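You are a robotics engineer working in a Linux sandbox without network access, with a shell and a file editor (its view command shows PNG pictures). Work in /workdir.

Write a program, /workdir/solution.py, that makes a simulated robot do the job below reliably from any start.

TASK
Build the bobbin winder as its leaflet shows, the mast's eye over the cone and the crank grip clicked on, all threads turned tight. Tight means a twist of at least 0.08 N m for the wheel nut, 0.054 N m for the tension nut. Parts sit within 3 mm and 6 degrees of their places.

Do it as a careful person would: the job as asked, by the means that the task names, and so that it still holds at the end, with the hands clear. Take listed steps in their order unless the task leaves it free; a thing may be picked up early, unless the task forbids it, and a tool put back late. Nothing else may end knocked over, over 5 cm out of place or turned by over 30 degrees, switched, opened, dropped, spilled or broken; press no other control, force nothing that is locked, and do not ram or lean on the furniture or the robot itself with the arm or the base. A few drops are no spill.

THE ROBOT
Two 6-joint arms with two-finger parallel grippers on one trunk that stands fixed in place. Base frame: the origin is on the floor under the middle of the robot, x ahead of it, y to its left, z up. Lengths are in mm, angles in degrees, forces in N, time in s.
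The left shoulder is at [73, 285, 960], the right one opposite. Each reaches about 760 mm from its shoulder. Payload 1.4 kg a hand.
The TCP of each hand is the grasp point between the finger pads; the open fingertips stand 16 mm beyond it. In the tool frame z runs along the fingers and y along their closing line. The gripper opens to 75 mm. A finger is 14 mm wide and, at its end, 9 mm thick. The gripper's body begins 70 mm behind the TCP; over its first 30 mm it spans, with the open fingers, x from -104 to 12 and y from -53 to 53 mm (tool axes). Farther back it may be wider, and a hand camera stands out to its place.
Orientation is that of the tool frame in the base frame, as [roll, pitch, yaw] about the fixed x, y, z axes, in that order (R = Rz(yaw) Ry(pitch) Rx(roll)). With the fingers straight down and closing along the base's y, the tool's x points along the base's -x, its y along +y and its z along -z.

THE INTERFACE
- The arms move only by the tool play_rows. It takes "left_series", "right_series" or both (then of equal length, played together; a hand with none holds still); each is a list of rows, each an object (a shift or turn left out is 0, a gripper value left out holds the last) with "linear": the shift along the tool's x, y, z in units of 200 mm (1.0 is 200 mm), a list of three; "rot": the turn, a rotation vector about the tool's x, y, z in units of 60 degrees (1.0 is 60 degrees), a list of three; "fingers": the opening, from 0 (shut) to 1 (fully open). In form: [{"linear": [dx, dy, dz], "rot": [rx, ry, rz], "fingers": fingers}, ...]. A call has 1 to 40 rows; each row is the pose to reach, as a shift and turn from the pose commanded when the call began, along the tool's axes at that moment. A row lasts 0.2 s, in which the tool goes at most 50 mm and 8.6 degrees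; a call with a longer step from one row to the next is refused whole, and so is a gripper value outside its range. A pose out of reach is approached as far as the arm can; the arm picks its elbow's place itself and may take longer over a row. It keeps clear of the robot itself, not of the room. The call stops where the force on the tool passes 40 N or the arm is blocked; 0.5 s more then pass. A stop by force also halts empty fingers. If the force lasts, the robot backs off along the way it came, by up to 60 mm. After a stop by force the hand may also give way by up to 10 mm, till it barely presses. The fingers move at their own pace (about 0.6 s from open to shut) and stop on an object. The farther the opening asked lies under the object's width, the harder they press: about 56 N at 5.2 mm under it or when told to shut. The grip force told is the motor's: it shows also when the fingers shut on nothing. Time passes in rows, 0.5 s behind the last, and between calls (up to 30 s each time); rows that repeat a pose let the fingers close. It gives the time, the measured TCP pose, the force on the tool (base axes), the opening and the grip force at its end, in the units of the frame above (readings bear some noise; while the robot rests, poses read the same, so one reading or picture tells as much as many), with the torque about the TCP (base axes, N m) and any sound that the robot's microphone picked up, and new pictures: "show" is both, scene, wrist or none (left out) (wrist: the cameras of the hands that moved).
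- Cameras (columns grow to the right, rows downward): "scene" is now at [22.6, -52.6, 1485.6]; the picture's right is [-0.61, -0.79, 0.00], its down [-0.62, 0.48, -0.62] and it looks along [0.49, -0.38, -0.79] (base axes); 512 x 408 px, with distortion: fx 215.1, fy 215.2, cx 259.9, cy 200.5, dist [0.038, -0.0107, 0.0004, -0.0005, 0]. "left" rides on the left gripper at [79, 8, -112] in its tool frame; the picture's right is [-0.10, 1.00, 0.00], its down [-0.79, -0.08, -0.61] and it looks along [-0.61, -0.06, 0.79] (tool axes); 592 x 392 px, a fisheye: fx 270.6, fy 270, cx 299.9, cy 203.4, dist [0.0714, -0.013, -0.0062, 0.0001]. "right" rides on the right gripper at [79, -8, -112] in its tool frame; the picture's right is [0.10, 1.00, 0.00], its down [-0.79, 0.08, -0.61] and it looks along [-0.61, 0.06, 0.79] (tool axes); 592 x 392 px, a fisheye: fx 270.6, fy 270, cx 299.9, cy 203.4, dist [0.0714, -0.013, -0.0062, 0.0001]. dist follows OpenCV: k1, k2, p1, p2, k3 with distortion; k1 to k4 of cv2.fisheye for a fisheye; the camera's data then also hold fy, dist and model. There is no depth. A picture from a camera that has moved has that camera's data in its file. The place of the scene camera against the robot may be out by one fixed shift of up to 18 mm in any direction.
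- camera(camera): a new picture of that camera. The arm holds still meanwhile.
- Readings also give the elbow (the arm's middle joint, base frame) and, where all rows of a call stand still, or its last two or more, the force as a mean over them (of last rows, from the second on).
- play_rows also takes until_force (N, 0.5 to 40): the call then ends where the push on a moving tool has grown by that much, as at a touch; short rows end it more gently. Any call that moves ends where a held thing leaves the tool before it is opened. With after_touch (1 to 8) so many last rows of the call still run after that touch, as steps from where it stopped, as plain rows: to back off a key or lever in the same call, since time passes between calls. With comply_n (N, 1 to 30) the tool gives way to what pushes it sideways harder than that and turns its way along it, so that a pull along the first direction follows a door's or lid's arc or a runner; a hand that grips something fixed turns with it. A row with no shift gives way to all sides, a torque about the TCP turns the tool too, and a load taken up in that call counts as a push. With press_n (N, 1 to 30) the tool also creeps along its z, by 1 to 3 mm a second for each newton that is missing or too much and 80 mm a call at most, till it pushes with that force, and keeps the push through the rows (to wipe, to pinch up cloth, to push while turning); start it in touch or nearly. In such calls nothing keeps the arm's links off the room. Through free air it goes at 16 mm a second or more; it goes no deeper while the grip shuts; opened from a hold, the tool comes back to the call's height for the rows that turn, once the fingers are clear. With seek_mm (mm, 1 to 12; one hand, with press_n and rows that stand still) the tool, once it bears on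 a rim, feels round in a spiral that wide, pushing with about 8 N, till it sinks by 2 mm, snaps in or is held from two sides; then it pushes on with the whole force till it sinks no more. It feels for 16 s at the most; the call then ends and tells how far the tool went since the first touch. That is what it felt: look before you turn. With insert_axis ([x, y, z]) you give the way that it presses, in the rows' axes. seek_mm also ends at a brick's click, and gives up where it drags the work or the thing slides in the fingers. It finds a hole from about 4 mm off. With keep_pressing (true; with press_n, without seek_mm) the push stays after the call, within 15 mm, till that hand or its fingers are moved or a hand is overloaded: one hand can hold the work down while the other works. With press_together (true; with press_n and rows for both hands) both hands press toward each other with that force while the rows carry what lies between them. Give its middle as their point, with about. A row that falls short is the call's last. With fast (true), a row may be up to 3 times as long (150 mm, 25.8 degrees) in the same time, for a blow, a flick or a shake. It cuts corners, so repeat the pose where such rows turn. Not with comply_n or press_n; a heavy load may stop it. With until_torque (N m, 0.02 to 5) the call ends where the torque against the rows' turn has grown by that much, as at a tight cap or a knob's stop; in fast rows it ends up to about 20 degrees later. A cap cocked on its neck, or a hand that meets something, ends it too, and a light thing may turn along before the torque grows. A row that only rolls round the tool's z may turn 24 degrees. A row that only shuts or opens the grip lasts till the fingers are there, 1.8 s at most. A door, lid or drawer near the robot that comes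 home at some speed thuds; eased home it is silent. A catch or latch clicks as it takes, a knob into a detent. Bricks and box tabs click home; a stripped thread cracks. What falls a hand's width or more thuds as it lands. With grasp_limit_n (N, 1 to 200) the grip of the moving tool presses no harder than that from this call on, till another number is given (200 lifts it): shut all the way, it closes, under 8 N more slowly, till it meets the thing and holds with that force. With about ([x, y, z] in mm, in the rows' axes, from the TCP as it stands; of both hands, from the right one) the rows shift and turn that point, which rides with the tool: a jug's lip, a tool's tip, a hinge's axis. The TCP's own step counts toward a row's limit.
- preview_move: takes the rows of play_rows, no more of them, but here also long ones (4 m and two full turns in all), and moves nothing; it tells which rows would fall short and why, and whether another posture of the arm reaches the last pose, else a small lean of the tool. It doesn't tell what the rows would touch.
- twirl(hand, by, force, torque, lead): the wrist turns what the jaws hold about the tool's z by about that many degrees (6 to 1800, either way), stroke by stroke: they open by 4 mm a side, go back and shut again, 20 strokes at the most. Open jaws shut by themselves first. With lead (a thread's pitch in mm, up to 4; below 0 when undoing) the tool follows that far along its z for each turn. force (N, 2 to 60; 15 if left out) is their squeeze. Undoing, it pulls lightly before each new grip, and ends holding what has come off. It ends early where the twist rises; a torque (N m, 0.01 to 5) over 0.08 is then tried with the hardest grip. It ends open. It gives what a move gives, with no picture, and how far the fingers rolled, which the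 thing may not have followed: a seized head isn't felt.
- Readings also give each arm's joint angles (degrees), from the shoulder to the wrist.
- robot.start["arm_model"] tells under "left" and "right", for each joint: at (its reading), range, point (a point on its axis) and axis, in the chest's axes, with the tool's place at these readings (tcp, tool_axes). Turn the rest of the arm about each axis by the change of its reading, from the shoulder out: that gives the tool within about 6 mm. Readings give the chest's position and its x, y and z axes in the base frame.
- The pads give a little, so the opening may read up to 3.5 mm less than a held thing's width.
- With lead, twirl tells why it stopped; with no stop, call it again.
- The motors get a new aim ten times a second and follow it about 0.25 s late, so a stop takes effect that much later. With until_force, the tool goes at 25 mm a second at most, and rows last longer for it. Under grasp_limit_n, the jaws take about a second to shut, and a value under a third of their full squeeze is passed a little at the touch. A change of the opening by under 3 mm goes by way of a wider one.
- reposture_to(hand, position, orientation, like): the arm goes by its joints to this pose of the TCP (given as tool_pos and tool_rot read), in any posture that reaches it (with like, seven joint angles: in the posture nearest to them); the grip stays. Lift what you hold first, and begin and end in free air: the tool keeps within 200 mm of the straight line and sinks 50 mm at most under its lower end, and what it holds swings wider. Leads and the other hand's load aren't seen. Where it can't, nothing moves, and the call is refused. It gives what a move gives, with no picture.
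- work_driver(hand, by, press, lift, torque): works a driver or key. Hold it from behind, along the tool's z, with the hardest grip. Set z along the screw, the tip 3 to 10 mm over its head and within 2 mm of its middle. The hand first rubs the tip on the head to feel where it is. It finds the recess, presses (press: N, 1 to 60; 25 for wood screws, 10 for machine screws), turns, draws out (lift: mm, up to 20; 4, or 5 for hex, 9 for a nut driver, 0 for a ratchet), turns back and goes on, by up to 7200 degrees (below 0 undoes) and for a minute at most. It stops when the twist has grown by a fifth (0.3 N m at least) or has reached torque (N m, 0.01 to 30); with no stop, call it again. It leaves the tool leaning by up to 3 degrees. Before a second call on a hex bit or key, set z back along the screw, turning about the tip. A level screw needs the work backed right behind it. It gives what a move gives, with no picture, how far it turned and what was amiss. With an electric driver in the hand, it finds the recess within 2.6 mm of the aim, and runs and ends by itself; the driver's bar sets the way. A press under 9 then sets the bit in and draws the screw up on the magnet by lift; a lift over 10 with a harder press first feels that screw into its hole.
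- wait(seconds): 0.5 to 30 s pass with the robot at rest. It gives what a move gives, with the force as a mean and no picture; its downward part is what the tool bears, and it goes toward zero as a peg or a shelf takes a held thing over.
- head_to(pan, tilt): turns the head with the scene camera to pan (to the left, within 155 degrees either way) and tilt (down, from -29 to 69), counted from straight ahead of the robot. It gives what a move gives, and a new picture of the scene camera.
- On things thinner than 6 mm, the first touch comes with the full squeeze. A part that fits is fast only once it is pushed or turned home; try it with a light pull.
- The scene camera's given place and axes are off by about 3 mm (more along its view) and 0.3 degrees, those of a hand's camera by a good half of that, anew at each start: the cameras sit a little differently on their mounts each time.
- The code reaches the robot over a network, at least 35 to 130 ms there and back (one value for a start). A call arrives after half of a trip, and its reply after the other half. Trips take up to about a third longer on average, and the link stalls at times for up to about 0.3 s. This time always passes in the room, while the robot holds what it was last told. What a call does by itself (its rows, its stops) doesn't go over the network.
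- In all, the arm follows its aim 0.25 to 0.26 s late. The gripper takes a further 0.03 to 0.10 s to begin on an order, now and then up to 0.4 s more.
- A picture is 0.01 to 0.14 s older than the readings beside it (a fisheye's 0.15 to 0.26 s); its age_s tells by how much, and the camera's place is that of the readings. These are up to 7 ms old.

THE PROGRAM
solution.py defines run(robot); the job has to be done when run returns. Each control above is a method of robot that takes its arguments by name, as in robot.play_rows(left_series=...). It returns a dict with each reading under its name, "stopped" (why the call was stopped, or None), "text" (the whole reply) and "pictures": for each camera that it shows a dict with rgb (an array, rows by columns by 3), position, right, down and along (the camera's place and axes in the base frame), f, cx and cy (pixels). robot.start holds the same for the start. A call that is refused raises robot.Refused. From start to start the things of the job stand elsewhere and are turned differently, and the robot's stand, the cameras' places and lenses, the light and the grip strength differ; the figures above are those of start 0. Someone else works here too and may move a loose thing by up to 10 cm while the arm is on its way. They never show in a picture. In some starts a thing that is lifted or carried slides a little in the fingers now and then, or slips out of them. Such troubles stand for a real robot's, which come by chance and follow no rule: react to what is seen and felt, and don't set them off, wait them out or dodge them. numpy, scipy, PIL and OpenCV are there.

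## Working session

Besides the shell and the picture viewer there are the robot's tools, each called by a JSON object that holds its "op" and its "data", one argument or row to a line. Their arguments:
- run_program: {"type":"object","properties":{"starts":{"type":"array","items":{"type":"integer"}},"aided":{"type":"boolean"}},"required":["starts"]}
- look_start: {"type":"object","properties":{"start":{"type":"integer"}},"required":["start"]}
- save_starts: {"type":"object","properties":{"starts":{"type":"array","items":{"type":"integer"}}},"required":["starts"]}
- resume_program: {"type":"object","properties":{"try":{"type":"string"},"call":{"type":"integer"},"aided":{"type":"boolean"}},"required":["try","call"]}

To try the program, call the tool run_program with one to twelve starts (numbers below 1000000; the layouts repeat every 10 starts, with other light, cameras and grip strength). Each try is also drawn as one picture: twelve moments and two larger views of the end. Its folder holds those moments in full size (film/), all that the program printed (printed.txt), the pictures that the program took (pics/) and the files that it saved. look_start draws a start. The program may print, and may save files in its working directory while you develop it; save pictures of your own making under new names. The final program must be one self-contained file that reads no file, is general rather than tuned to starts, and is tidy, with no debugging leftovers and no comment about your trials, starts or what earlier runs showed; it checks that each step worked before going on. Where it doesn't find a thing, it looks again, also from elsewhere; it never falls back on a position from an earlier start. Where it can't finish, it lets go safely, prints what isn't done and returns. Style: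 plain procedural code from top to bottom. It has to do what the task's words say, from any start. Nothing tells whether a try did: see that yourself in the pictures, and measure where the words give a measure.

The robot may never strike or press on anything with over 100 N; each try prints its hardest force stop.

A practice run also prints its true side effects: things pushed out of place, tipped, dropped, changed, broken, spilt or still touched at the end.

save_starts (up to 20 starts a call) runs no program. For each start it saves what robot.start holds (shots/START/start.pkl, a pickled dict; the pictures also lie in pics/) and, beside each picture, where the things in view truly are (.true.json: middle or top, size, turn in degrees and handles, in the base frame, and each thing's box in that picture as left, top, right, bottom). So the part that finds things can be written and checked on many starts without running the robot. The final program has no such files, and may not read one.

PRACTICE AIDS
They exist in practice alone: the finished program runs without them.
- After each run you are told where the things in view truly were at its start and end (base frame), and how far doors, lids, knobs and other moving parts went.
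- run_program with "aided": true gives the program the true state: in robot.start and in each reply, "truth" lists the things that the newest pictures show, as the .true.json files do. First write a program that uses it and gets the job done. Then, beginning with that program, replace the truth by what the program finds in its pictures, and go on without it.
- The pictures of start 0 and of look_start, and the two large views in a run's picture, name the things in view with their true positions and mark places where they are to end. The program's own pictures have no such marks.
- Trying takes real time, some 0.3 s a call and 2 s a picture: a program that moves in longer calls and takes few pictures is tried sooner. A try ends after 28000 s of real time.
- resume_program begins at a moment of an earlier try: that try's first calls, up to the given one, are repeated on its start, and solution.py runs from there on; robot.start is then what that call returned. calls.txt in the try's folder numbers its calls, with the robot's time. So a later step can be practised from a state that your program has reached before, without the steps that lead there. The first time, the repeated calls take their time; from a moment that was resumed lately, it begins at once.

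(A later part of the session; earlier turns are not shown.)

```bash
cd /workdir; cat src/a_geometry.py src/b_kit.py src/c_arm.py
```

```text
"""Builds the bobbin winder in the order of its leaflet.

The head camera finds the bench and the winder's base. The hand cameras find the parts by fitting
their outlines, and the same fits calibrate the soft arms. Lengths are in mm; poses are 4 x 4
matrices in the robot's base frame.
"""
from types import SimpleNamespace as Record

import cv2
import numpy as np
from numpy.linalg import inv, norm
from scipy.spatial.transform import Rotation

HANDS = ("left", "right")
TABLE = 740.0
UP = np.array([0.0, 0.0, 1.0])

job = Record()      # all that is known about the robot, the room and the parts during a run


# ------------------------------------------------------------------ geometry

def unit(v):
    return v / np.maximum(norm(v, axis=-1, keepdims=True), 1e-9)


def pose(rotation=np.eye(3), place=(0, 0, 0)):
    rotation, place = np.asarray(rotation, float), np.asarray(place, float)
    T = np.zeros(np.broadcast_shapes(rotation.shape[:-2], place.shape[:-1]) + (4, 4))
    T[..., :3, :3], T[..., :3, 3], T[..., 3, 3] = rotation, place, 1
    return T


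def shift(x, y, z):
    return pose(place=np.stack(np.broadcast_arrays(x, y, z), -1))


def turn(axis, degrees):
    """The pose of a turn about the x, y or z axis."""
    angle = np.radians(degrees)
    i, j = {"x": (1, 2), "y": (2, 0), "z": (0, 1)}[axis]
    T = np.tile(np.eye(4), np.shape(angle) + (1, 1))
    T[..., i, i] = T[..., j, j] = np.cos(angle)
    T[..., j, i], T[..., i, j] = np.sin(angle), -np.sin(angle)
    return T


def motion(step):
    """The pose of six numbers: a rotation vector in degrees and a shift."""
    step = np.asarray(step, float)
    return pose(Rotation.from_rotvec(step[..., :3], degrees=True).as_matrix(), step[..., 3:])


def step_of(T):
    """The six numbers of a pose; the inverse of motion."""
    return np.concatenate([Rotation.from_matrix(T[..., :3, :3]).as_rotvec(degrees=True), T[..., :3, 3]], -1)


def apply(T, points):
    return np.asarray(points, float) @ np.swapaxes(T[..., :3, :3], -1, -2) + (
        T[..., None, :3, 3] if T.ndim > 2 else T[:3, 3])


def heading(v):
    return np.degrees(np.arctan2(v[..., 1], v[..., 0]))


def lean(T):
    """The angle between a pose's z axis and the vertical."""
    return np.degrees(np.arccos(np.clip(T[..., 2, 2], -1, 1)))


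def wrap(degrees):
    return (degrees + 180) % 360 - 180


def aligned(a, b):
    """The shortest turn that takes direction a to direction b."""
    axis = np.cross(unit(a), unit(b))
    return motion(np.r_[unit(axis) * np.degrees(np.arctan2(norm(axis), unit(a) @ unit(b))), 0, 0, 0])


def solid(profile, bore=0.0, at=np.eye(4), half=(0, 0)):
    """A turned body from (radius, height) pairs; with half, a slab with corners of that radius."""
    profile = np.array(profile, float)
    return Record(r=profile[:, 0], z=profile[:, 1], bore=bore, T=at, half=np.array(half, float))


def box(low, high):
    middle, half = np.add(low, high) / 2, np.subtract(high, low) / 2
    return solid([(0.1, low[2]), (0.1, high[2])], at=shift(middle[0], middle[1], 0), half=half[:2])


def bar(start, end, radius):
    along = np.subtract(end, start, dtype=float)
    return solid([(radius, 0), (radius, norm(along))], at=shift(*start) @ aligned(UP, along))


# ------------------------------------------------------------------ the kit

# Places on the winder's base, in its own frame.
PLATE = 20.0
AXLE, PIN, POST, HOLE, SOCKET = (52.0, 0.0), (108.2, 0.0), (-25.0, -25.0), (-95.0, -5.0), (-40.0, 33.0)
AXLE_TOP, PIN_TOP, POST_TOP, COLLAR_TOP, SOCKET_TOP = 57.0, 33.0, 64.2, 31.8, 30.0
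CRANK, CRANK_TOP = (32.0, 0.0), 23.1       # the crank pin, on the wheel
MAST_FOOT, MAST_TOP, MAST_EYE = 44.0, 155.5, np.subtract(HOLE, SOCKET)
STAND = 13.0        # the height of the board's stands


def ring(radius, height, bore):
    return [solid([(radius, 0.7), (radius, height)], bore)]


SHAPES = {
    "base": [solid([(12.4, 2.4), (12.4, PLATE)], half=(117.6, 37.6)),
             solid([(4.65, PLATE - 0.02), (4.65, PLATE + 0.02)], 4.6, shift(*HOLE, 0)),
             solid([(8, PLATE), (8, COLLAR_TOP), (2.8, COLLAR_TOP), (2.8, POST_TOP - 0.6), (2.2, POST_TOP)], at=shift(*POST, 0)),
             solid([(4, PLATE), (4, 51), (3, 51), (3, AXLE_TOP - 0.6), (2.4, AXLE_TOP)], at=shift(*AXLE, 0)),
             solid([(2.9, PLATE), (2.9, PIN_TOP)], at=shift(*PIN, 0)),
             solid([(2, PLATE), (2, SOCKET_TOP)], at=shift(*SOCKET, 0), half=(6.7, 6.7)),
             solid([(0.2, SOCKET_TOP - 0.02), (0.2, SOCKET_TOP + 0.02)], 0.1, shift(*SOCKET, 0), half=(4.4, 4.4))],
    "board": [solid([(0.1, 0.5), (0.1, 6)], half=(90, 25))] + [box((x - 6, -6, 6), (x + 6, 6, STAND)) for x in (-60, 0, 60)],
    "block": [solid([(0.1, 0.5), (0.1, 22)], half=(46, 22))],
    "washer": ring(10.7, 5, 4.5),
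    "wheel": [solid([(41.7, 1), (41.7, 9.9), (12.9, 9.9), (12.9, 26)], 4.2),
              solid([(2.45, 9.9), (2.45, CRANK_TOP)], at=shift(*CRANK, 0))],
    "wheel nut": ring(10.9, 11, 3.3),
    "crank grip": [solid([(5.9, 0.4), (5.9, 12), (8.3, 21.9), (8.4, 29.8), (4.9, 34)])],
    "spindle": [solid([(12.5, 0), (12.5, 2.5), (8.9, 2.5), (8.9, 22.4), (2.7, 22.4), (2.7, 37)])],
    "tyre": ring(13.5, 9, 9.5),
    "bobbin": [solid([(10.1, 0.7), (10.1, 1.4), (4.5, 1.4), (4.5, 11.3), (10.1, 11.3), (10.1, 12)], 3.1)],
    "disc": [solid([(6, 0), (13.2, 2.8), (13.2, 3.7), (6, 5)], 3.1)],
    "spring": ring(5.4, 16, 4.0),
    "tension nut": ring(8.7, 10, 3.5),
    "rod": [solid([(4.4, 0), (4.4, 13), (3, 13), (3, 85)])],
    "seat": [solid([(22.9, 0.6), (22.9, 3.1), (11.3, 3.1), (9.5, 28)], 3.2)],
    "cone": [solid([(19.1, 0), (19.1, 3.3), (19.4, 3.3), (13.3, 87.4), (12.4, 87.4), (12.4, 95)], 8.2)],
    "mast": [box((-4, -4, 0), (4, 4, MAST_FOOT)), bar((0, 0, MAST_FOOT), (0, 0, MAST_TOP), 2),
             bar((0, 0, MAST_TOP), (*0.9 * MAST_EYE, MAST_TOP), 2), solid([(7, -1.6), (7, 1.6)], 3.8, shift(*MAST_EYE, MAST_TOP))],
}

# Colours, as logarithms: how much lighter (0 for any lightness), redder and yellower than the table.
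WOOD, BRASS, STEEL, BLACK = (0, 0.29, 0.37), (0, 0.25, 0.84), (0.25, 0, 0), (-0.65, 0, 0)
LOOKS = {"board": WOOD, "block": WOOD, "washer": BRASS, "wheel": (0, 1.02, 0.07), "wheel nut": BLACK, "crank grip": WOOD,
         "spindle": STEEL, "tyre": BLACK, "bobbin": (0, -0.26, -0.12), "disc": (0.4, 0.02, 0.01), "spring": STEEL,
         "tension nut": BRASS, "rod": (0, 0.05, 0.03), "seat": (0.4, 0.01, 0.05), "cone": (0, 0.62, 0.81), "mast": (0, 0, 0)}


WEIGHTS = {"wheel": 0.6, "spindle": 0.5, "mast": 0.35, "rod": 0.2, "cone": 0.25}      # N; the other parts weigh little


def placed(shape, T):
    return [Record(**{**vars(s), "T": T @ s.T}) for s in shape]


def step(kind, host, at, mouth, rest, top=None, twist=0.0):
    """A step of the leaflet: on its host, the part enters at the height mouth and comes to rest; top is the host's highest point there."""
    return Record(kind=kind, host=host, at=at, mouth=mouth, rest=rest, top=top or mouth, twist=twist)


STEPS = [step("washer", "base", AXLE, AXLE_TOP, PLATE),
         step("wheel", "base", AXLE, AXLE_TOP, 25.0),
         step("wheel nut", "base", AXLE, AXLE_TOP, 51.0, twist=0.08),
         step("crank grip", "wheel", CRANK, CRANK_TOP, 10.0),
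         step("spindle", "base", PIN, PIN_TOP, PLATE),
         step("tyre", "spindle", (0, 0), 22.4, 4.0, top=37.0),
         step("bobbin", "spindle", (0, 0), 37.0, 22.4),
         step("disc", "base", POST, POST_TOP, 32.0),
         step("disc", "base", POST, POST_TOP, 37.0),
         step("spring", "base", POST, POST_TOP, 42.0),
         step("tension nut", "base", POST, POST_TOP, 58.0, twist=0.054),
         step("rod", "base", HOLE, PLATE, 6.0),
         step("seat", "rod", (0, 0), 85.0, 14.0),
         step("cone", "rod", (0, 0), 85.0, 18.0),
         step("mast", "base", SOCKET, SOCKET_TOP, 6.0)]

# ------------------------------------------------------------------ the arms

# Joints, in degrees: azimuth, shoulder, elbow, wrist pitch, wrist yaw and roll.
JOINT_LOW = np.array([-120, -80, 28, -84, -83, -113.0])
JOINT_HIGH = np.array([120, 110, 160, 84, 83, 113.0])
UPPER_ARM, FOREARM, FOREARM_CRANK, WRIST = 264.0, 252.24, 13.76, 74.0
FLANGE_TO_TCP = shift(-44, 0, -166.3) @ turn("y", 180)
SAG = np.array([0, 0.25, -0.14, 0.3, 1.1, 0])       # degrees per 100 mm of the hand's lever

# An arm's faults: offsets of its six joints, the turn and shift of its camera, the lean of its foot.
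USUAL_FAULT = np.array([0, -1.7, 1.5, -1.4, 0, 0, 0, 0, 0, 0, 0, 0, 0, -0.5])
FAULT_SPREAD = np.array([0.9, 1.2, 0.9, 1.5, 1.8, 2.2, 0.25, 0.25, 0.25, 1.6, 1.6, 2.2, 0.8, 1.0])
AS_READ = np.zeros(14)


def other(hand):
    return HANDS[hand == "left"]


def shoulder(hand):
    return np.array([60.0, 300.0 if hand == "left" else -300.0, 960.0])


def root(hand, fault):
    fault = job.arms[hand].fault if fault is None else fault
    return shift(*shoulder(hand)) @ turn("x", fault[..., 12]) @ turn("y", fault[..., 13])


def links(hand, q, fault=None):
    """The frames of the six joints and, last, of the tool."""
    q = np.moveaxis(np.asarray(q, float), -1, 0)
    frames = [root(hand, fault) @ turn("z", q[0])]
    for offset, axis, angle in (((20, 0, 0), "y", q[1]), ((0, 0, UPPER_ARM), "y", q[2] - 90),
                                ((245, 0, 60), "y", q[3] - 90), ((0, 0, -WRIST), "x", q[4]), ((0, 0, 0), "z", q[5])):
        frames.append(frames[-1] @ shift(*offset) @ turn(axis, angle))
    return frames + [frames[-1] @ FLANGE_TO_TCP]


def tool_at(hand, q, fault=None):
    return links(hand, q, fault)[-1]


def joints_for(hand, T, fault=None):
    """The angles of the links that put the tool at T, or stretch toward it."""
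    flange = inv(root(hand, fault)) @ T @ inv(FLANGE_TO_TCP)
    centre = flange[..., :3, 3]
    azimuth = heading(centre)
    M = turn("z", -azimuth) @ flange
    pitch = np.arctan2(M[..., 0, 2], M[..., 2, 2])
    out = np.hypot(centre[..., 0], centre[..., 1]) + WRIST * np.sin(pitch) - 20
    high = centre[..., 2] + WRIST * np.cos(pitch)
    bend = np.arccos(np.clip((out ** 2 + high ** 2 - UPPER_ARM ** 2 - FOREARM ** 2) / (2 * UPPER_ARM * FOREARM), -1, 1))
    upper = np.degrees(np.arctan2(out, high) - np.arctan2(FOREARM * np.sin(bend), UPPER_ARM + FOREARM * np.cos(bend)))
    elbow = np.degrees(bend) + FOREARM_CRANK
    return np.stack([azimuth, upper, elbow, np.degrees(pitch) - upper - elbow + 180,
                     -np.degrees(np.arcsin(np.clip(M[..., 1, 2], -1, 1))), heading(M[..., 1, 1::-1])], -1)


def jacobian(hand, q, point):
    """How far a point of the tool moves for one degree of each joint (6 x 3)."""
    frames = links(hand, q)
    place = (frames[-1] @ np.r_[point, 1])[..., :3]
    return np.radians(np.stack([np.cross(F[..., :3, axis], place - F[..., :3, 3])
                                for F, axis in zip(frames, (2, 1, 1, 1, 0, 2))], -2))


def levers(hand, q):
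    """The lever of the hand's weight about each joint, in units of 100 mm."""
    return -np.degrees(jacobian(hand, q, (-44, 0, -130))[..., 2]) / 100


def bend(hand, q, play=0.0, fault=None):
    """How far the links truly lie from the joint readings."""
    fault = job.arms[hand].fault if fault is None else fault
    return fault[..., :6] + SAG * levers(hand, q) + np.r_[play, 0, 0, 0, 0, 0]


def tool(hand):
    """Where the tool truly is."""
    arm = job.arms[hand]
    return tool_at(hand, arm.q + bend(hand, arm.q, arm.play))


def room_in_joints(hand, q):
    """Degrees from these true joints to the nearest limit; negative where the pose is out of reach. A stretched elbow gains little."""
    q = q - job.arms[hand].fault[:6]
    return np.minimum((q - JOINT_LOW) * (1, 1, 0.4, 1, 1, 1), JOINT_HIGH - q).min(-1)


def within_reach(q):
    """The nearest joints inside their limits; the shoulder and the wrist make up for an elbow that can't stretch so far."""
    stretch = np.maximum(JOINT_LOW[2] + 0.5 - q[..., 2:3], 0)
    return np.clip(q + stretch * (0, -0.5, 1, -0.5, 0, 0), JOINT_LOW + 0.3, JOINT_HIGH - 0.3)


def pointing(yaw, tilt):
    """The tool's orientation with the fingers down, tilted forward toward the direction yaw."""
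    return turn("z", yaw) @ turn("y", 180 - np.asarray(tilt))


# ------------------------------------------------------------------ keeping clear

# Balls that fill the hand: x, y, z and radius in the tool frame; a finger's y counts from its pad.
FINGER_BALLS = np.array([(x, r, z, r) for z, r, xs in (
    (11.5, 4.5, (2.5, -2.5)), (5, 4.5, (2.5, -2.5)), (-1, 4.5, (2.5, -6, -14, -22, -30.5)), (-10, 4.5, (2.5, -8, -19, -30)),
    (-21, 7.5, (0.5, -15, -31, -46.5)), (-43, 11, (-2, -25, -48, -72)), (-58, 13, (-3, -31, -60, -88))) for x in xs])
FINGER_STEPS = [(-34, 3), (-52, -15), (-80, -35), (-97, -48)]      # x and z of the corners that stand out behind a fingertip
HAND_BALLS = np.array([(x, y, -86, 18) for x in (-89, -61, -33, -4) for y in (-38, -13, 13, 38)]
                      + [(-44, 0, -122, 48), (-44, 0, -166, 45), (25, 0, -130, 12), (55, 0, -126, 14), (87, 0, -120, 26)])


def part_balls(shape):
    balls = []
    for s in shape:
        z = np.linspace(s.z[0], s.z[-1], int((s.z[-1] - s.z[0]) / 8) + 2)
        r = np.interp(z, s.z, s.r) + s.half.max()
        for height, radius in zip(z, r):
            angles = np.radians(np.arange(0, 360, 30 if radius > 15 else 90 if radius > 6 else 360))
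            ball = min(radius, 6)
            rim = (radius - ball) * np.column_stack([np.cos(angles), np.sin(angles), 0 * angles]) + height * UP
            balls.append(np.column_stack([apply(s.T, rim), np.full(len(rim), ball)]))
    return np.vstack(balls)


def hand_balls(width, load=None):
    """The balls of a hand at this opening, with a load (shape, pose in the hand) if given."""
    finger = FINGER_BALLS + [0, width / 2, 0, 0]
    balls = [finger, finger * [1, -1, 1, 1], HAND_BALLS]
    return np.vstack(balls + ([part_balls(placed(*load))] if load else []))


def arm_balls(hand, q, in_hand):
    """Middles (pose, ball, 3) and radii of the balls that fill an arm at these true joints."""
    frames = links(hand, q)
    elbow, wrist = frames[2][..., None, :3, 3], frames[3][..., None, :3, 3]
    forearm = elbow + np.linspace(0, 1, 6)[:, None] * (wrist - elbow)
    motor = apply(frames[3], [(50, 0, -WRIST)])
    return (np.concatenate([apply(frames[-1], in_hand[:, :3]), forearm, motor], -2),
            np.r_[in_hand[:, 3], np.full(6, 55), 48])


def load_of(hand):
    part = job.arms[hand].holds
    return (part.shape, part.in_hand) if part else None


def slabs_of(solids):
    """Rounded slabs (inverse pose, half sides, corner radius, half height, padding) that fill these padded solids."""
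    return [(inv(s.T @ shift(0, 0, (s.z[i] + s.z[i + 1]) / 2)), s.half, max(s.r[i:i + 2]), (s.z[i + 1] - s.z[i]) / 2, pad)
            for s, pad in solids for i in range(len(s.z) - 1) if s.z[i + 1] - s.z[i] > 0.5]


def obstacles(hand=None, skip=(), room=True, parked=False):
    """The slabs of the room, the things that aren't held or skipped and, given a hand, the other arm."""
    solids = job.room + job.unknown if room else []
    for thing in job.things:
        if thing.T is not None and not any(thing is t for t in list(skip) + [arm.holds for arm in job.arms.values()]):
            solids += [(s, 0.0) for s in placed(thing.shape, thing.T)]
    slabs = slabs_of(solids)
    if hand:
        hand = other(hand)
        middles, radii = arm_balls(hand, joints_for(hand, parking(hand) if parked else tool(hand)), hand_balls(75))
        slabs += [(shift(*-m), np.zeros(2), 0, 0, r + (12 if r > 15 else 3)) for m, r in zip(middles, radii)]
    return slabs


def clearance(middles, radii, slabs, enough=40.0):
    """For each pose and each slab, the least gap between the pose's balls and that slab, up to enough."""
    flat, count = middles.reshape(-1, 3), len(radii)
    gaps, radii = np.full((len(slabs), len(flat) // count), enough), np.resize(radii, len(flat))
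    low, high = (flat - radii[:, None]).min(0) - enough, (flat + radii[:, None]).max(0) + enough
    for least, (back, half, corner, tall, pad) in zip(gaps, slabs):
        centre = -back[:3, 3] @ back[:3, :3]
        extent = abs(back[:3, :3].T) @ np.r_[half + corner, tall] + pad
        if np.any(centre - extent > high) or np.any(centre + extent < low):
            continue
        near = np.flatnonzero(abs(flat[:, 2] - centre[2]) < extent[2] + radii + enough)
        local = abs(apply(back, flat[near]))
        side = local[:, :2] - half
        out = np.hypot(*np.maximum(side, 0).T) + np.minimum(np.maximum(*side.T), 0) - corner
        over = local[:, 2] - tall
        gap = np.hypot(np.maximum(out, 0), np.maximum(over, 0)) + np.minimum(np.maximum(out, over), 0)
        np.minimum.at(least, near // count, gap - pad - radii[near])
    return gaps.T.reshape(middles.shape[:-2] + (len(slabs),))


def gaps_at(hand, tools, width, slabs, load=None):
    """The arm's gaps to the slabs at each of these tool poses; -99 where it can't reach."""
    q = joints_for(hand, tools)
    reached = room_in_joints(hand, q) > 0
    gaps = np.full(reached.shape + (len(slabs),), -99.0)
    if reached.any():
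        gaps[reached] = clearance(*arm_balls(hand, q[reached], hand_balls(width, load)), slabs)
    return gaps


def find_path(hand, goal, width):
    """True joints from here to goal, through as few free points as it takes, or None."""
    start, slabs = joints_for(hand, tool(hand)), obstacles(hand)
    balls = hand_balls(max(width, job.arms[hand].width), load_of(hand))
    ends, radii = arm_balls(hand, np.array([start, goal]), balls)
    end_gaps = clearance(ends, radii, slabs)

    def free(a, b, margin):
        middles, _ = arm_balls(hand, np.linspace(a, b, int(abs(b - a).max() / 1.5) + 2), balls)
        away = norm(middles[:, None, 0] - ends[:, 0], axis=-1)[..., None]
        return np.all(clearance(middles, radii, slabs) > np.minimum((end_gaps + margin / 180 * away).min(1) - 2, margin))

    if free(start, goal, 22):
        return [start, goal]
    for count, margin, raised in ((1, 22, False), (2, 22, True), (2, 22, False), (2, 12, True), (2, 12, False), (3, 8, False)):
        share = np.sort(job.rng.uniform(0, 1, (150, count, 1)), 1)
        scatter = job.rng.uniform(0.3, 1.6, (150, 1, 1)) * job.rng.normal([0, -12, 3, 0, 0, 0], [7, 10, 12, 14, 7, 12], (150, count, 6))
        ways = start + share * (goal - start) + scatter
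        if raised:
            ways = joints_for(hand, pose(place=job.rng.normal([-15, 0, 90], [35, 35, 40], (150, 2, 3))) @ tool_at(hand, [start, goal]))
        ways = np.clip(ways, JOINT_LOW + 5, JOINT_HIGH - 5)
        ways = ways[clearance(*arm_balls(hand, ways, balls), slabs).min((1, 2)) > margin]
        paths = sorted(([start, *way, goal] for way in ways), key=lambda p: norm(np.diff(p, axis=0), axis=1).sum())
        for path in paths[:40]:
            if all(free(a, b, margin) for a, b in zip(path, path[1:])):
                return path
    return None


# ------------------------------------------------------------------ moving

FRICTION = np.array([0.23, 0.36, 0.28, 0.22, 0.22, 0.2])       # degrees by which a link trails its aim
DROOP = np.array([0, 0, -0.1, 0, 0, 0])
STIFFNESS = np.array([1.4, 1.4, 1.4, 0.175, 0.175, 0.175])      # N m per degree
BACKLASH = 0.11


class Trouble(Exception):
    """A step did not go as planned."""


def reading(reply, hand):
    return pose(Rotation.from_euler("xyz", reply[hand + "_tool_rot"], degrees=True).as_matrix(), reply[hand + "_tool_pos"])


def note_aim(hand, T):
    """Notes that the robot's commanded pose has become T."""
    arm = job.arms[hand]
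    arm.aim, arm.goal, arm.led, arm.way = T, tool(hand), arm.q, np.zeros(6)


def note_readings(reply):
    for hand, arm in job.arms.items():
        q = joints_for(hand, reading(reply, hand), AS_READ)
        if arm.q is not None:
            arm.play = np.clip(arm.play - (q - arm.q)[0], -BACKLASH, BACKLASH)
        arm.q, arm.width = q, reply[hand + "_grip_width"]
        if arm.aim is None or reply.get("stopped"):
            note_aim(hand, reading(reply, hand))
    job.heard += [line for line in reply["text"].splitlines() if line.startswith("heard")]
    job.reply = reply
    return reply


def call(control, **arguments):
    try:
        return note_readings(getattr(job.robot, control)(**arguments))
    except job.robot.Refused as refusal:
        raise Trouble(f"{control} was refused: {refusal}") from refusal


def take_over(hand):
    """Commands the pose that the arm has reached. Rows count from the commanded pose, and a stop leaves that only roughly known."""
    reply = job.reply
    try:
        call("reposture_to", hand=hand, position=reply[hand + "_tool_pos"], orientation=reply[hand + "_tool_rot"],
             like=reply[hand + "_joint angles"])
    except Trouble:
        return
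    note_aim(hand, reading(reply, hand))


def play(hand, aims, width=None, **options):
    """Plays one row for each set of joint aims; steps that are too long for a row are split."""
    arm, poses = job.arms[hand], []
    for T in tool_at(hand, within_reach(np.array(aims)), AS_READ):
        last = poses[-1] if poses else arm.aim
        step = step_of(inv(last) @ T)
        count = int(max(norm(step[:3]) / 8, norm(step[3:]) / 46)) + 1
        poses += [last @ motion(step * (i + 1) / count) for i in range(count)]
    for first in range(0, len(poses), 40):
        steps = step_of(inv(arm.aim) @ np.array(poses[first:first + 40]))
        rows = [{"linear": (s[3:] / 200).tolist(), "rot": (s[:3] / 60).tolist()} for s in steps]
        if width is not None:
            for row in rows:
                row["fingers"] = float(np.clip(width / 75, 0, 1))
        arm.aim = poses[first:first + 40][-1]
        reply = call("play_rows", **{hand + "_series": rows}, **options)
        if "out of reach" in reply["text"] and not reply["stopped"]:
            note_aim(hand, reading(reply, hand))
            take_over(hand)
            reply = {**reply, "stopped": "a pose was out of reach"}
        if reply["stopped"]:
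            break
    return reply


def yielding(hand, q, point, forces):
    """The degrees by which the joints give way to a force on a point of the tool."""
    return np.sum(np.degrees(jacobian(hand, q, point)) * forces[..., None, :], -1) / 1000 / STIFFNESS


def force_through(hand, true, width=None, **options):
    """Aims at these joints in turn, ahead of their friction, whatever the tool meets; it presses about 0.5 N per mm."""
    arm, aims = job.arms[hand], []
    carried = yielding(hand, true, arm.holds.in_hand[:3, 3], WEIGHTS.get(arm.holds.kind, 0.05) * UP) if arm.holds else 0 * true
    for q, extra in zip(true - bend(hand, true - bend(hand, true)), carried):
        arm.way, arm.led = np.clip(arm.way + (q - arm.led) / 0.06, -1, 1), q
        aims.append(q + extra + DROOP + FRICTION * arm.way)
    arm.goal = tool_at(hand, true[-1])
    return play(hand, [*aims, aims[-1]], width, **options)


def follow(hand, true, width=None):
    """Leads the links through these angles in free air."""
    arm = job.arms[hand]
    reply = force_through(hand, true, width)
    if reply["stopped"]:
        raise Trouble(f"the {hand} arm was stopped: {reply['stopped']}")
    if norm((tool(hand) - arm.goal)[:3, 3]) > 14:
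        take_over(hand)
        raise Trouble(f"something holds the {hand} arm back")


def line(hand, start, end, step):
    """Joints along the straight way between two tool poses, about step mm apart."""
    turning, moving = step_of(inv(start) @ end)[:3], end[:3, 3] - start[:3, 3]
    count = int(max(norm(moving) / step, norm(turning) / (0.25 * step + 1))) + 1
    share = np.arange(1, count + 1)[:, None] / count
    true = joints_for(hand, pose(place=share * moving) @ start @ motion(share * np.r_[turning, 0, 0, 0]))
    if not np.all(room_in_joints(hand, true) > -2.5):
        raise Trouble(f"the {hand} arm can't reach that far")
    return true


def slide(hand, T, step=12.0, width=None):
    follow(hand, line(hand, tool(hand), T, step), width)


def way_down(hand, T, rise):
    """Joints that come straight down to T from rise mm above it, after each has taken up its friction."""
    true = joints_for(hand, shift(0, 0, np.linspace(rise, 0, int(rise / 1.5) + 2)) @ T)
    swerve = np.maximum(0.4 - abs(true[2] - true[0]), 0) * np.sign(true[-1] - true[0] + 0.01)
    true[:2] -= [swerve, swerve / 2]
    return np.vstack([line(hand, tool(hand), shift(0, 0, rise - 1) @ T, 8), true[:1], true])


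def arrive(hand, T, within=1.3):
    aim = T
    for _ in range(3):
        follow(hand, way_down(hand, aim, 6))
        miss = (T - tool(hand))[:3, 3]
        if norm(miss) < within:
            return
        aim = shift(*np.clip(0.8 * miss, -1.5, 1.5)) @ aim


def press(hand, T, step=2.5):
    return force_through(hand, line(hand, job.arms[hand].goal, T, step))


def loaded(hand, tools, point, forces):
    """Joints to aim at, so that a point of the tool pushes with these forces when the tool is at these poses."""
    q = joints_for(hand, tools)
    return q + yielding(hand, q, point, forces)


def push_down(hand, point, newtons):
    return force_through(hand, loaded(hand, tool(hand), point, -newtons * np.minimum(np.linspace(0.15, 1.3, 9), 1)[:, None] * UP))


def land(hand, T, point, newtons):
    """Comes down on the pose T, in which this point of the tool should touch something, and presses straight down."""
    near = way_down(hand, shift(0, 0, 1.5) @ T, 4)
    force_through(hand, np.vstack([near, near[[-1, -1]], loaded(hand, T, point, -newtons * np.array([0.3, 0.6, 1, 1, 1])[:, None] * UP)]))


def relax(hand):
    """Stops pressing."""
    arm = job.arms[hand]
    arm.goal, arm.led, arm.way = tool(hand), arm.q, np.zeros(6)
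    play(hand, [arm.q + DROOP] * 2)


def travel(hand, T, width=None):
    """Takes the tool to T on a free way."""
    if not is_parked(other(hand)) and not np.allclose(T, parking(hand)):
        travel(other(hand), parking(other(hand)))
    take_over(hand)
    goal = joints_for(hand, T)
    path = find_path(hand, goal, width or 0) if room_in_joints(hand, goal) > -1.5 else None
    if path is None:
        raise Trouble(f"no free way for the {hand} arm")
    rows = []
    for a, b in zip(path, path[1:]):
        tools = tool_at(hand, np.linspace(a, b, 9))
        steps = step_of(inv(tools[:-1]) @ tools[1:])
        count = int(max(norm(steps[:, :3], axis=1).sum() / 5.5, norm(steps[:, 3:], axis=1).sum() / 26)) + 2
        share = np.arange(1, count + 1) / count
        rows.append(a + (share - 0.09 * np.sin(2 * np.pi * share))[:, None] * (b - a))
    follow(hand, np.vstack(rows), width)


def grip(hand, width, force=200.0):
    """Sets the opening; the arm holds still."""
    rows = [{"fingers": float(np.clip(width / 75, 0, 1))}] * 2
    return call("play_rows", **{hand + "_series": rows}, grasp_limit_n=float(force))


def has_hold(hand):
    return job.arms[hand].width > 0.9


def parking(hand):
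    return shift(*shoulder(hand) + [170, 0, 50]) @ pointing(0, 12)


def is_parked(hand):
    return norm(tool(hand)[:3, 3] - parking(hand)[:3, 3]) < 25


def park(hand):
    if not is_parked(hand):
        travel(hand, parking(hand))
```

```bash
cd /workdir; cat dev/hook.py dev/aid.py dev/mock.py dev/heldmast.py dev/common.py
```

```text
# ---- dev only
import pickle as _pk, time as _time, sys as _sys, traceback as _tb, os as _os
np.set_printoptions(precision=2,suppress=True,linewidth=200)
class _Proxy:
    def __init__(s,robot): s.r=robot; s.start=robot.start; s.Refused=robot.Refused; s.n=0; s.f=open('calls.pkl','wb'); s.truth={}; s.note('start',{},robot.start); s.last=robot.start
    def note(s,name,k,r):
        if r.get('truth'): s.newest=r['truth']
        for t in r.get('truth',[]):
            key=t['name']
            if key=='tension disc':
                ds=[k_ for k_ in s.truth if k_.startswith(key)]; near=[k_ for k_ in ds if norm(np.subtract(s.truth[k_]['centre'],t['centre']))<5]
                key=near[0] if near else key+str(len(ds))
            s.truth[key]=t
        rr=dict(r); rr['pictures']={c:{a:b for a,b in p.items() if a!='rgb'} for c,p in r.get('pictures',{}).items()}
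        _pk.dump(('call',s.n,name,k,rr),s.f); s.f.flush(); s.last=r if 'clock' in r else s.last
    def __getattr__(s,name):
        def f(**k):
            s.n+=1; r=getattr(s.r,name)(**k); s.note(name,k,r); return r
        return f
def log(*a):
    t=' '.join(str(round(float(x),2)) if isinstance(x,(float,np.floating)) else str(x) for x in a)
    with open('log.txt','a') as f: f.write(f'[{job.robot.n} {job.robot.last["clock"]:.0f}] {t}\n')
def save(*a): _pk.dump(a,job.robot.f); job.robot.f.flush()
_view_of=view_of
def view_of(picture,hand=None):
    v=_view_of(picture,hand); v.n=job.robot.n; save('view',v.n,{k:x for k,x in vars(v).items() if k not in('rgb','open','slopes','maps','tints')},{h:(a.fault,a.mount) for h,a in job.arms.items()}); return v
_fit=fit
def fit(view,shape,T,spread,search=0.,cover=(),guesses=(np.eye(4),)):
    f=_fit(view,shape,T,spread,search,cover,guesses); name=[k for k,x in SHAPES.items() if x is shape]; f.name=name
    if _sys._getframe(1).f_code.co_name not in _QUIET: save('fit',view.n,name[0] if name else shape,T,f.T,f.score,f.count,view.T,list(cover))
    return f
_QUIET=set()
def checkpoint(tag):
    log('CHECKPOINT',tag); st={k:v for k,v in vars(job).items() if k not in('robot',)}
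    _pk.dump((st,job.robot.truth),open(f'ckpt_{job.robot.n}.pkl','wb'))
def restore(robot,path):
    st,truth=_pk.load(open(path,'rb')); vars(job).clear(); vars(job).update(st); job.robot=robot; robot.truth=truth; robot.n=int(path.split('_')[-1][:-4]); robot.newest=[]
    for t in job.things:
        if t.kind in SHAPES and not getattr(t,'own_shape',False): t.shape=SHAPES[t.kind]
_run=globals().get('run')
def run(robot):
    p=_Proxy(robot); job.robot=p; t0=_time.process_time()
    try: (globals().get('main') or _run)(p)
    except Exception: log(_tb.format_exc()); print(_tb.format_exc()[-400:])
    log('END cpu',_time.process_time()-t0)
def sounds(): return [l for l in job.robot.last['text'].split(chr(10)) if not l.startswith(('left','right','chest','head','clock'))]
def resume(robot,run,n):
    restore(robot,_glob.glob(f'/workdir/runs/{run}_*/ckpt_{n}.pkl')[0]); r=robot.wait(seconds=0.5); was={h:a.q for h,a in job.arms.items()}; note_readings(r)
    for h in HANDS:
        if abs(was[h]-job.arms[h].q).max()>0.3: log('resume differs',h,job.arms[h].q-was[h]); take_over(h,r)
import glob as _glob
NAMES={'washer':'thrust washer','wheel':'drive wheel','wheel nut':'wheel nut','crank grip':'crank grip','spindle':'winder spindle','tyre':'rubber tyre','bobbin':'plastic bobbin','disc':'tension disc0','disc2':'tension disc1','spring':'tension spring','tension nut':'tension nut','rod':'cone rod','seat':'cone seat','cone':'winding cone'}
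def true_base():
    b=job.robot.truth.get('winder base'); return b and shift(*b['centre'][:2],TABLE)@turn('z',b['yaw'])
def true_of(part,origin=None):
    if true_base() is None or where(part) is None: return None
    n=NAMES.get(part.kind,'thread mast').rstrip('0'); off=true_base()@inv(job.base.T); p=apply(off,where(part)[:3,3])
    ts=[t for t in job.robot.newest if t['name']==n]
    if not ts: return None
    t=min(ts,key=lambda t:norm(np.array(t['centre'])-p)); c=apply(inv(true_base()),t['centre'])
    c=c-[0,0,t['size'][2]/2] if part.kind!='mast' else c-(inv(job.base.T)@where(part))[:3,:3]@[-29,-20.5,79]
    return np.r_[c-(0 if origin is None else origin),t['tilt']].round(1)
def inb(T): return (inv(job.base.T)@T)[:3,3]
def tl(T): return int(round((180-lean(T))*np.sign(-T[2,0])))
def wrapf(name,after=None,before=None):
    f=globals()[name]
    def g(*a,**k):
        if before: before(*a,**k)
        r=f(*a,**k)
        if after: after(r,*a,**k)
        return r
    globals()[name]=g
def caller(n=3): return _sys._getframe(n).f_code.co_name
def _m(r,w,touching=False):
    part=w.part
    log('  touch' if touching else '  near',r.round(1),'true',true_of(part,inb(mouth_of(w.step))),'slip',step_of(inv(part.grasped)@part.in_hand)[3:].round(1),'sc',job.hs,job.bs,*(['SLID',part.slid] if part.slid else []))
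wrapf('measure',_m)
wrapf('sight_held',lambda r,*a,**k:setattr(job,'hs',round(r.score,2)))
wrapf('sight_base',lambda r,*a,**k:setattr(job,'bs',round(r.score,2)))
wrapf('pick',lambda r,hand,part,G,lift=True:log(' picked w',job.arms[hand].width,'sc',getattr(job,'hs',0),'slip',step_of(inv(part.grasped)@part.in_hand).round(1),'err',true_of(part,inb(where(part))),*(['SLID',part.slid] if part.slid else [])),lambda hand,part,G,lift=True:log(' pick',part.kind,hand,'tilt',tl(part.T@G),'at',G[:3,3].round(0)))
def _ft(r,view,thing,search=0.):
    if caller(3)=='pick' or caller(4)=='inspect': log('  see',thing.kind,'pick' if caller(3)=='pick' else 'insp',r.score,r.colour,(r.T-thing.T)[:3,3].round(1))
wrapf('fit_thing',_ft)
wrapf('find',lambda r,views,th:log(' find',th.kind,r,len(views),true_of(th,inb(th.T)) if r else ''))
wrapf('inspect_mast',lambda r,m,h:log(' inspect mast',r,true_of(m,inb(m.T))))
wrapf('find_again',None,lambda th:log(' FIND AGAIN',th.kind))
wrapf('lay_down',lambda r,hand,part,T:log(' laid',part.kind,T[:3,3].round(0),'err',true_of(part,inb(T))))
wrapf('is_seated',lambda r,w:log(' seated',r,'seen',(inb(w.part.T)-inb(mouth_of(w.step))-[0,0,w.seat]).round(1),'true',true_of(w.part,inb(mouth_of(w.step))+[0,0,w.seat])))
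wrapf('plan_work',lambda w,*a:log(' work yaw',w.yaw,'stroke',w.stroke,'tilt',tl(tool_over(w,UP))))
wrapf('sight_crank',lambda r,v,a:log('   crank',r,heading(first('wheel').seat[:3,0])))
wrapf('eye_is_over_cone',lambda r,m:log(' eye',r,heading(m.seat[:3,0])))
wrapf('has_entered',lambda r,w:log('  in?',r,foot_of(w).round(1)))
wrapf('rub',lambda r,w,m,rad,*a:log('  rub',np.round(m[:2],1),rad,foot_of(w).round(1)))
wrapf('lower',lambda r,w:log('  lowered',r))
wrapf('catches',lambda r,w,m:log('  catches',r))
wrapf('withdraw',None,lambda w:log('  withdraw'))
wrapf('bear_down',lambda r,w,n:log('  push',n,foot_of(w).round(1)))
def _o(r,w,place,to,*a,**k):
    if to>0: log('  stroke',round(turned_by(w)),'M',r[w.hand+'_moment'][2],'w',job.arms[w.hand].width,'z',foot_of(w)[2],'STOP' if r['stopped'] else '')
wrapf('swing',_o)
def _c(r,control,**k):
    s=[l for l in sounds() if l.strip() and 'picture' not in l]
    if r.get('stopped') and 'until_torque' not in k or any(w in r['text'] for w in ('click','thud','crack','heard','sound')): log('  TEXT',r.get('stopped'),s)
wrapf('call',_c)
def _sr(views):
    for h in HANDS: log(h,job.arms[h].fault.round(1),sum(s.hand==h and s.site is not None for s in job.sightings))
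    if true_base() is not None: log('base off',step_of(inv(true_base())@job.base.T),'wall',job.wall)
wrapf('survey_room',_sr)
wrapf('find_parts',lambda r,v:checkpoint('survey'))
wrapf('fit_on',lambda r,part,step,n:log('RESULT',step.kind,r,'cpu',int(_time.process_time())),lambda part,step,n:log('STEP',step.kind,n))
wrapf('do_step',lambda r,step:checkpoint(step.kind))
_print=print
def print(*a): log('PRINT',*a); _print(*a)
_QUIET|={'<listcomp>'}
_fit2=fit
def _sv(r,view,part,touching=False): save('fit',view.n,part.kind,r.T,r.T,r.score,r.count,view.T,[])
wrapf('sight_held',_sv)
"""shape test of the handling code with a robot that follows exactly and fits that always agree"""
exec(open('/workdir/dev/common.py').read())
run_,L=load(sys.argv[1]); v0=get_view(run_,L,[e[1] for e in L if e[0]=='view' and e[2]['hand']][3])
ck=sorted(glob.glob(run_+'/ckpt*'),key=lambda f:int(f.split('_')[-1][:-4]))[0]
st,truth=pickle.load(open(ck,'rb')); vars(job).update(st); job.rng=np.random.default_rng(0); job.things=[t for t in job.things]
for t in job.things: t.shape=SHAPES[t.kind]; t.done=False; t.wrong_yaws=[]
class R:
    Refused=KeyError; n=0; tq=0; w={'left':75,'right':75}; pics=0; A={}
    def play_rows(s,**k):
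        s.n+=1; r={'text':'','stopped':None}
        for h,a in job.arms.items():
            f=k.get(h+'_series',[{}])[-1].get('fingers')
            if f is not None:
                near=a.holds or min((t for t in job.things if t.kind in GRIPS and t.T is not None),key=lambda t:norm(part_balls(placed(t.shape,t.T))[:,:3]-apply(tool(h),(0,0,PAD)),axis=1).min()+(20*t.done))
                s.w[h]=75*f if f else GRIPS[near.kind][0]
            A=a.aim if h+'_series' not in k or 'linear' not in k[h+'_series'][0] else tool_at(h,joints_for(h,a.aim,AS_READ)-DROOP-FRICTION*a.way,AS_READ); A=s.A.setdefault(h,A) if h+'_series' not in k or 'linear' not in k[h+'_series'][0] else A; s.A[h]=A
            r[h+'_tool_rot']=Rotation.from_matrix(A[:3,:3]).as_euler('xyz',degrees=True); r[h+'_tool_pos']=A[:3,3]; r[h+'_grip_width']=s.w[h]
            if a.holds and a.holds.kind=='crank grip': r['text']='heard: snap'
        if 'until_torque' in k: s.tq+=1; r['stopped']='twist' if s.tq%6>3 else None
        return r
job.robot=R()
def look(hand):
    job.robot.pics+=1; return view_of(dict(rgb=v0.rgb,position=(0,0,0),right=(1,0,0),down=(0,1,0),along=(0,0,1),**v0.lens),hand)
def fit(view,shape,T,spread,search=0.,cover=(),guesses=None): return Record(T=T,info=np.eye(6),score=.9,count=200,view=view)
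def likeness(t,k): return np.ones(t.shape[:-1])
def turn_to_crank(*a): return True
def inspect_mast(m,h): return True
def calibrate(): pass
_c=catches
def catches(w,m): _c(w,m); return True
_tb=turned_by
def turned_by(w): return _tb(w)*(0.2 if sys._getframe(1).f_code.co_name=='tighten' else 1)
_me=measure
def measure(w,t=False):
    f=_me(w,t); return f-[0,0,20] if sys._getframe(1).f_code.co_name=='tighten' else f
_p=pick
def pick(hand,part,G,lift=True): print('  pick',part.kind,hand,end=''); _p(hand,part,G,lift)
_y=loaded
def loaded(hand,tools,point,forces): return joints_for(hand,pose(place=forces*2*UP*(sys._getframe(2).f_code.co_name not in('pick','lay_down','catches')))@tools)
for step in STEPS:
    t=time.time(); do_step(step); print(' |',step.kind,job.robot.n,job.robot.pics,f'{time.time()-t:.0f}s')
recover(); [park(h) for h in HANDS]
exec(open('/workdir/dev/common.py').read())
def episode(r,ns,kind='mast'):
    run,L=load(r)
    f=[e for e in L if e[0]=='fit' and e[2]==kind and e[1]<ns[0] and e[5]>0.42][-1]; v=get_view(run,L,f[1]); h=v.hand
    g=[e for e in L if e[0]=='call' and f[1]<e[1]<ns[0] and e[3].get(h+'_series') and e[3][h+'_series'][-1].get('fingers')==0][0]
    prev=[e for e in L if e[0]=='call' and e[1]<g[1] and 'clock' in e[4]][-1]
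    a=job.arms[h]; a.q=joints_for(h,reading(prev[4],h),AS_READ); before=inv(tool(h))@f[4]
    part=Record(kind=kind,shape=SHAPES[kind],slid=0.,clearness=.6,T=None); part.in_hand=part.grasped=squeezed(part,before,shift(0,0,(inv(before)@[0,0,PAD,1])[2]-PAD)); print('pad at',apply(inv(before),(0,0,PAD)).round(1))
    return run,L,h,part
def truth(L,n,name):
    e=[e for e in L if e[0]=='call' and e[1]<=n and any(t['name']==name for t in e[4].get('truth',[]))][-1]; return [t for t in e[4]['truth'] if t['name']==name][0]
if __name__=='__main__':
  ims=[]
  for r,ns in [('025_start70',[1130,1132,1134]),('025_start78',[1388,1390,1392,1401]),('025_start74',[1163,1165]),('025_start76',[1144,1146]),('025_start74',[1208,1210]),('025_start76',[1189,1191])]:
    run,L,h,part=episode(r,ns); st,_=pickle.load(open(sorted(glob.glob(run+'/ckpt_*'),key=lambda f:int(f.split('_')[-1][:-4]))[-1],'rb'))
    job.base=st['base']; job.things=[t for t in st['things'] if t.kind!='mast']; job.sightings=[]; job.rng=np.random.default_rng(0); g0=part.grasped
    for n in ns:
        n=min([e[1] for e in L if e[0]=='view'],key=lambda m:abs(m-n)); v=get_view(run,L,n); job.arms[h].holds=part
        b=sight_base(v,keep=False) if n!=ns[0] else None
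        if b and b.score>.5: v.T=job.base.T@inv(b.T)@v.T
        f=sight_held(v,part)
        if n==ns[0]: part.clearness=f.score
        txt=f'{r[-2:]}:{n} sc {f.score:.2f} '+str(step_of(shift(0,0,-PAD)@part.in_hand@inv(g0)@shift(0,0,PAD)).round(1))
        if b:
            t=truth(L,n,'thread mast'); tb=truth(L,n,'winder base'); B=shift(*tb['centre'][:2],TABLE)@turn('z',tb['yaw']); E=inv(job.base.T)@f.T
            txt+=f' base {b.score:.2f}/{b.count} err {(apply(E,(-29,-20.5,79))-apply(inv(B),t["centre"])).round(1)} tilt {lean(E):.1f}/{t["tilt"]} yaw {heading(E[:3,0]):.0f}/{wrap(t["yaw"]-tb["yaw"]):.0f}'
        print(txt); im=canvas(v,2,.8); draw(im,v,part.shape,f.T,2,r=10); ims.append(label(im[:480,170:800] if pixels(v,apply(f.T,(*MAST_EYE,155)))[0]<300 else im[:480,400:1030],txt[:16]))
  sheet([ims[i] for i in (0,3,4,7,8,9,10,11,13)],3)
import sys,glob,pickle,time,os
for f in sorted(glob.glob('/workdir/src/*.py')): exec(compile(open(f).read(),f,'exec'),globals())
np.set_printoptions(precision=2,suppress=True,linewidth=200)
def canvas(view,sc=2,g=.7):
    im=cv2.resize(view.rgb[...,::-1],None,fx=sc,fy=sc,interpolation=cv2.INTER_CUBIC); return (255*(im/255.)**g).astype(np.uint8)
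def dots(im,uv,sc,col=(0,255,0),r=12):
    for p in np.reshape(uv,(-1,2)):
        if abs(p).max()<2000: cv2.circle(im,tuple(np.round(((p+.5)*sc-.5)*16).astype(int)),r,col,-1,cv2.LINE_AA,4)
def draw(im,view,shape,T,sc,col=(0,255,0),cover=(),r=12): dots(im,visible_edges(view,shape,T,cover)[1],sc,col,r)
def sheet(ims,cols,name='/workdir/out/a.png'):
    H=max(i.shape[0] for i in ims);W=max(i.shape[1] for i in ims)
    ims=[np.pad(i,((0,H-i.shape[0]),(0,W-i.shape[1]),(0,0))) for i in ims]
    while len(ims)%cols: ims.append(ims[0]*0)
    cv2.imwrite(name,np.vstack([np.hstack(ims[i:i+cols]) for i in range(0,len(ims),cols)]))
def label(im,t,at=(3,14),col=(0,255,255)):
    im=np.ascontiguousarray(im); cv2.putText(im,str(t),tuple(map(int,at)),0,.45,col,1,cv2.LINE_AA); return im
def load(run):
    run=sorted(glob.glob(f'/workdir/runs/{run}*'))[-1]; out=[]
    with open(run+'/calls.pkl','rb') as f:
        while True:
            try: out.append(pickle.load(f))
            except Exception: break
    return run,out
def get_view(run,L,n,hand=None):
    v=[e for e in L if e[0]=='view' and e[1]==n and (hand is None or e[2]['hand']==hand)][-1]; d=v[2]; cam=d['hand'] or 'scene'
    ns=[e[1] for e in L if e[0]=='call' and cam in e[4]['pictures']]; fs=sorted(glob.glob(f'{run}/pics/*_{cam}.png'),key=lambda f:int(os.path.basename(f).split('_')[0]))
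    pic=dict([e for e in L if e[0]=='call' and e[1]==n][0][4]['pictures'][cam]); pic['rgb']=cv2.imread(fs[ns.index(n)-len(ns)])[...,::-1].copy()
    job.arms={h:Record(fault=f if len(f)==14 else np.r_[f+np.r_[0,-1.7,1.5,-1.4,np.zeros(8)],0,0],mount=m,q=d.get('q'),play=d.get('play'),width=d.get('width'),holds=None) for h,(f,m) in v[3].items()}
    view=view_of(pic,d['hand']); view.n=n; return view
def reading(r,h): return pose(Rotation.from_euler('xyz',r[h+'_tool_rot'],degrees=True).as_matrix(),r[h+'_tool_pos'])
def crop(v,shape,T,p,half=13,size=220,raw=False,cover=(),more=()):
    c=pixels(v,apply(T,p)); d=norm(apply(T,p)-v.T[:3,3]); hp=half*270/d; sc=size/2/hp
    M=np.array([[sc,0,size/2-sc*c[0]],[0,sc,size/2-sc*c[1]]]); im=cv2.warpAffine(v.rgb[...,::-1],M,(size,size),flags=cv2.INTER_CUBIC).astype(float)
    lo,hi=np.percentile(im,[1,98]); im=(255*np.clip((im-lo*.6)/(hi-lo*.6+1),0,1)**.8).astype(np.uint8)
    if not raw:
        for (sh,TT,cv),col in zip([(shape,T,cover)]+list(more),[(0,0,255),(0,255,0),(255,255,0),(255,0,255)]*9):
            for u in visible_edges(v,sh,TT,cv)[1]:
                if abs(M@np.r_[u,1]).max()<2000: cv2.circle(im,tuple(np.round((M@np.r_[u,1])*16).astype(int)),13,col,-1,cv2.LINE_AA,4)
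    return im[::-1,::-1].copy()
def dimfit(make,P,free,items,spread,iters=4,prior=1.5):
    """items: records with view,T,cover. Gauss-Newton on the shape's numbers with poses free."""
    from scipy.spatial import cKDTree
    P=dict(P); P0=dict(P)
    for it in range(iters):
        H=np.eye(len(free))/prior**2; g=np.array([(P0[k]-P[k])/prior**2 for k in free]); sc=[]
        for m in items:
            v=m.view; T0=getattr(m,'T0',m.T); f=fit_edges(v,lambda at:visible_edges(v,make(P),at,m.cover),m.T,spread,(3,2,2),T0); m.T=f.T; m.score=f.score; sc.append(f.score)
            E,uv,nn=visible_edges(v,make(P),m.T,m.cover)
            if len(E)<10: continue
            reach=3 if it<iters-2 else 2
            off,con=nearest_edges(v.rgb.astype(np.float32),uv,nn,reach); w=np.clip(con/.06,0,1)**2/(1+(off/(.3*reach+.2))**2)**2*E[:,9]
            moved=project(v,apply(inv(v.T)@m.T,E[:,:3]+.05*np.eye(3)[:,None])); sl=np.sum((moved-uv)*nn,-1).T/.05
            Jp=np.column_stack([np.radians(np.cross(E[:,:3],sl)),sl]); Jd=[]
            for k in free:
                E2=outline(v,make({**P,k:P[k]+.05}),m.T); d,i=cKDTree(np.c_[E2[:,:3],E2[:,6:9]*2]).query(np.c_[E[:,:3],E[:,6:9]*2]); dd=E2[i,:3]-E[:,:3]; dd-=np.sum(dd*E[:,3:6],1,keepdims=True)*E[:,3:6]
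                Jd.append(np.where(norm(dd,axis=1)<.08,np.sum(dd*sl,1)/.05,0))
            Jd=np.array(Jd).T; A=Jp.T@(Jp*w[:,None])+np.diag(1/np.square(spread)); B=Jp.T@(Jd*w[:,None])
            H+=Jd.T@(Jd*w[:,None])-B.T@np.linalg.solve(A,B); g+=Jd.T@(w*off)-B.T@np.linalg.solve(A,Jp.T@(w*off)-step_of(inv(T0)@m.T)/np.square(spread))
        st=np.linalg.solve(H,g)
        for k,s in zip(free,st): P[k]+=float(np.clip(1.3*s,-1,1))
    print('score',np.round(np.mean(sc),3),len(items),{k:(round(P[k],2),round(float(s),2)) for k,s in zip(free,np.sqrt(np.diag(inv(H))))})
    return P
def plot(series,W=330,H=330,title=''):
    im=np.full((H,W,3),255,np.uint8); P=np.vstack([np.c_[x,y] for x,y in series]); lo,hi=P.min(0),P.max(0); hi=np.maximum(hi,lo+1e-6)
    f=lambda p:np.c_[20+(p[:,0]-lo[0])/(hi[0]-lo[0])*(W-30),H-20-(p[:,1]-lo[1])/(hi[1]-lo[1])*(H-40)].astype(np.int32)
    for v in (0,):
        cv2.polylines(im,[f(np.array([[lo[0],v],[hi[0],v]])),f(np.array([[v,lo[1]],[v,hi[1]]]))],False,(200,200,200))
    for (x,y),c in zip(series,[(200,0,0),(0,0,200),(0,150,0),(150,0,150),(0,130,200)]*5):
        u=f(np.c_[x,y]); cv2.polylines(im,[u],False,c,1,cv2.LINE_AA)
        for p in u: cv2.circle(im,tuple(map(int,p)),2,c,-1)
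    return label(im,f'{title} x {lo[0]:.1f}..{hi[0]:.1f} y {lo[1]:.2f}..{hi[1]:.2f}',col=(0,0,0))
```

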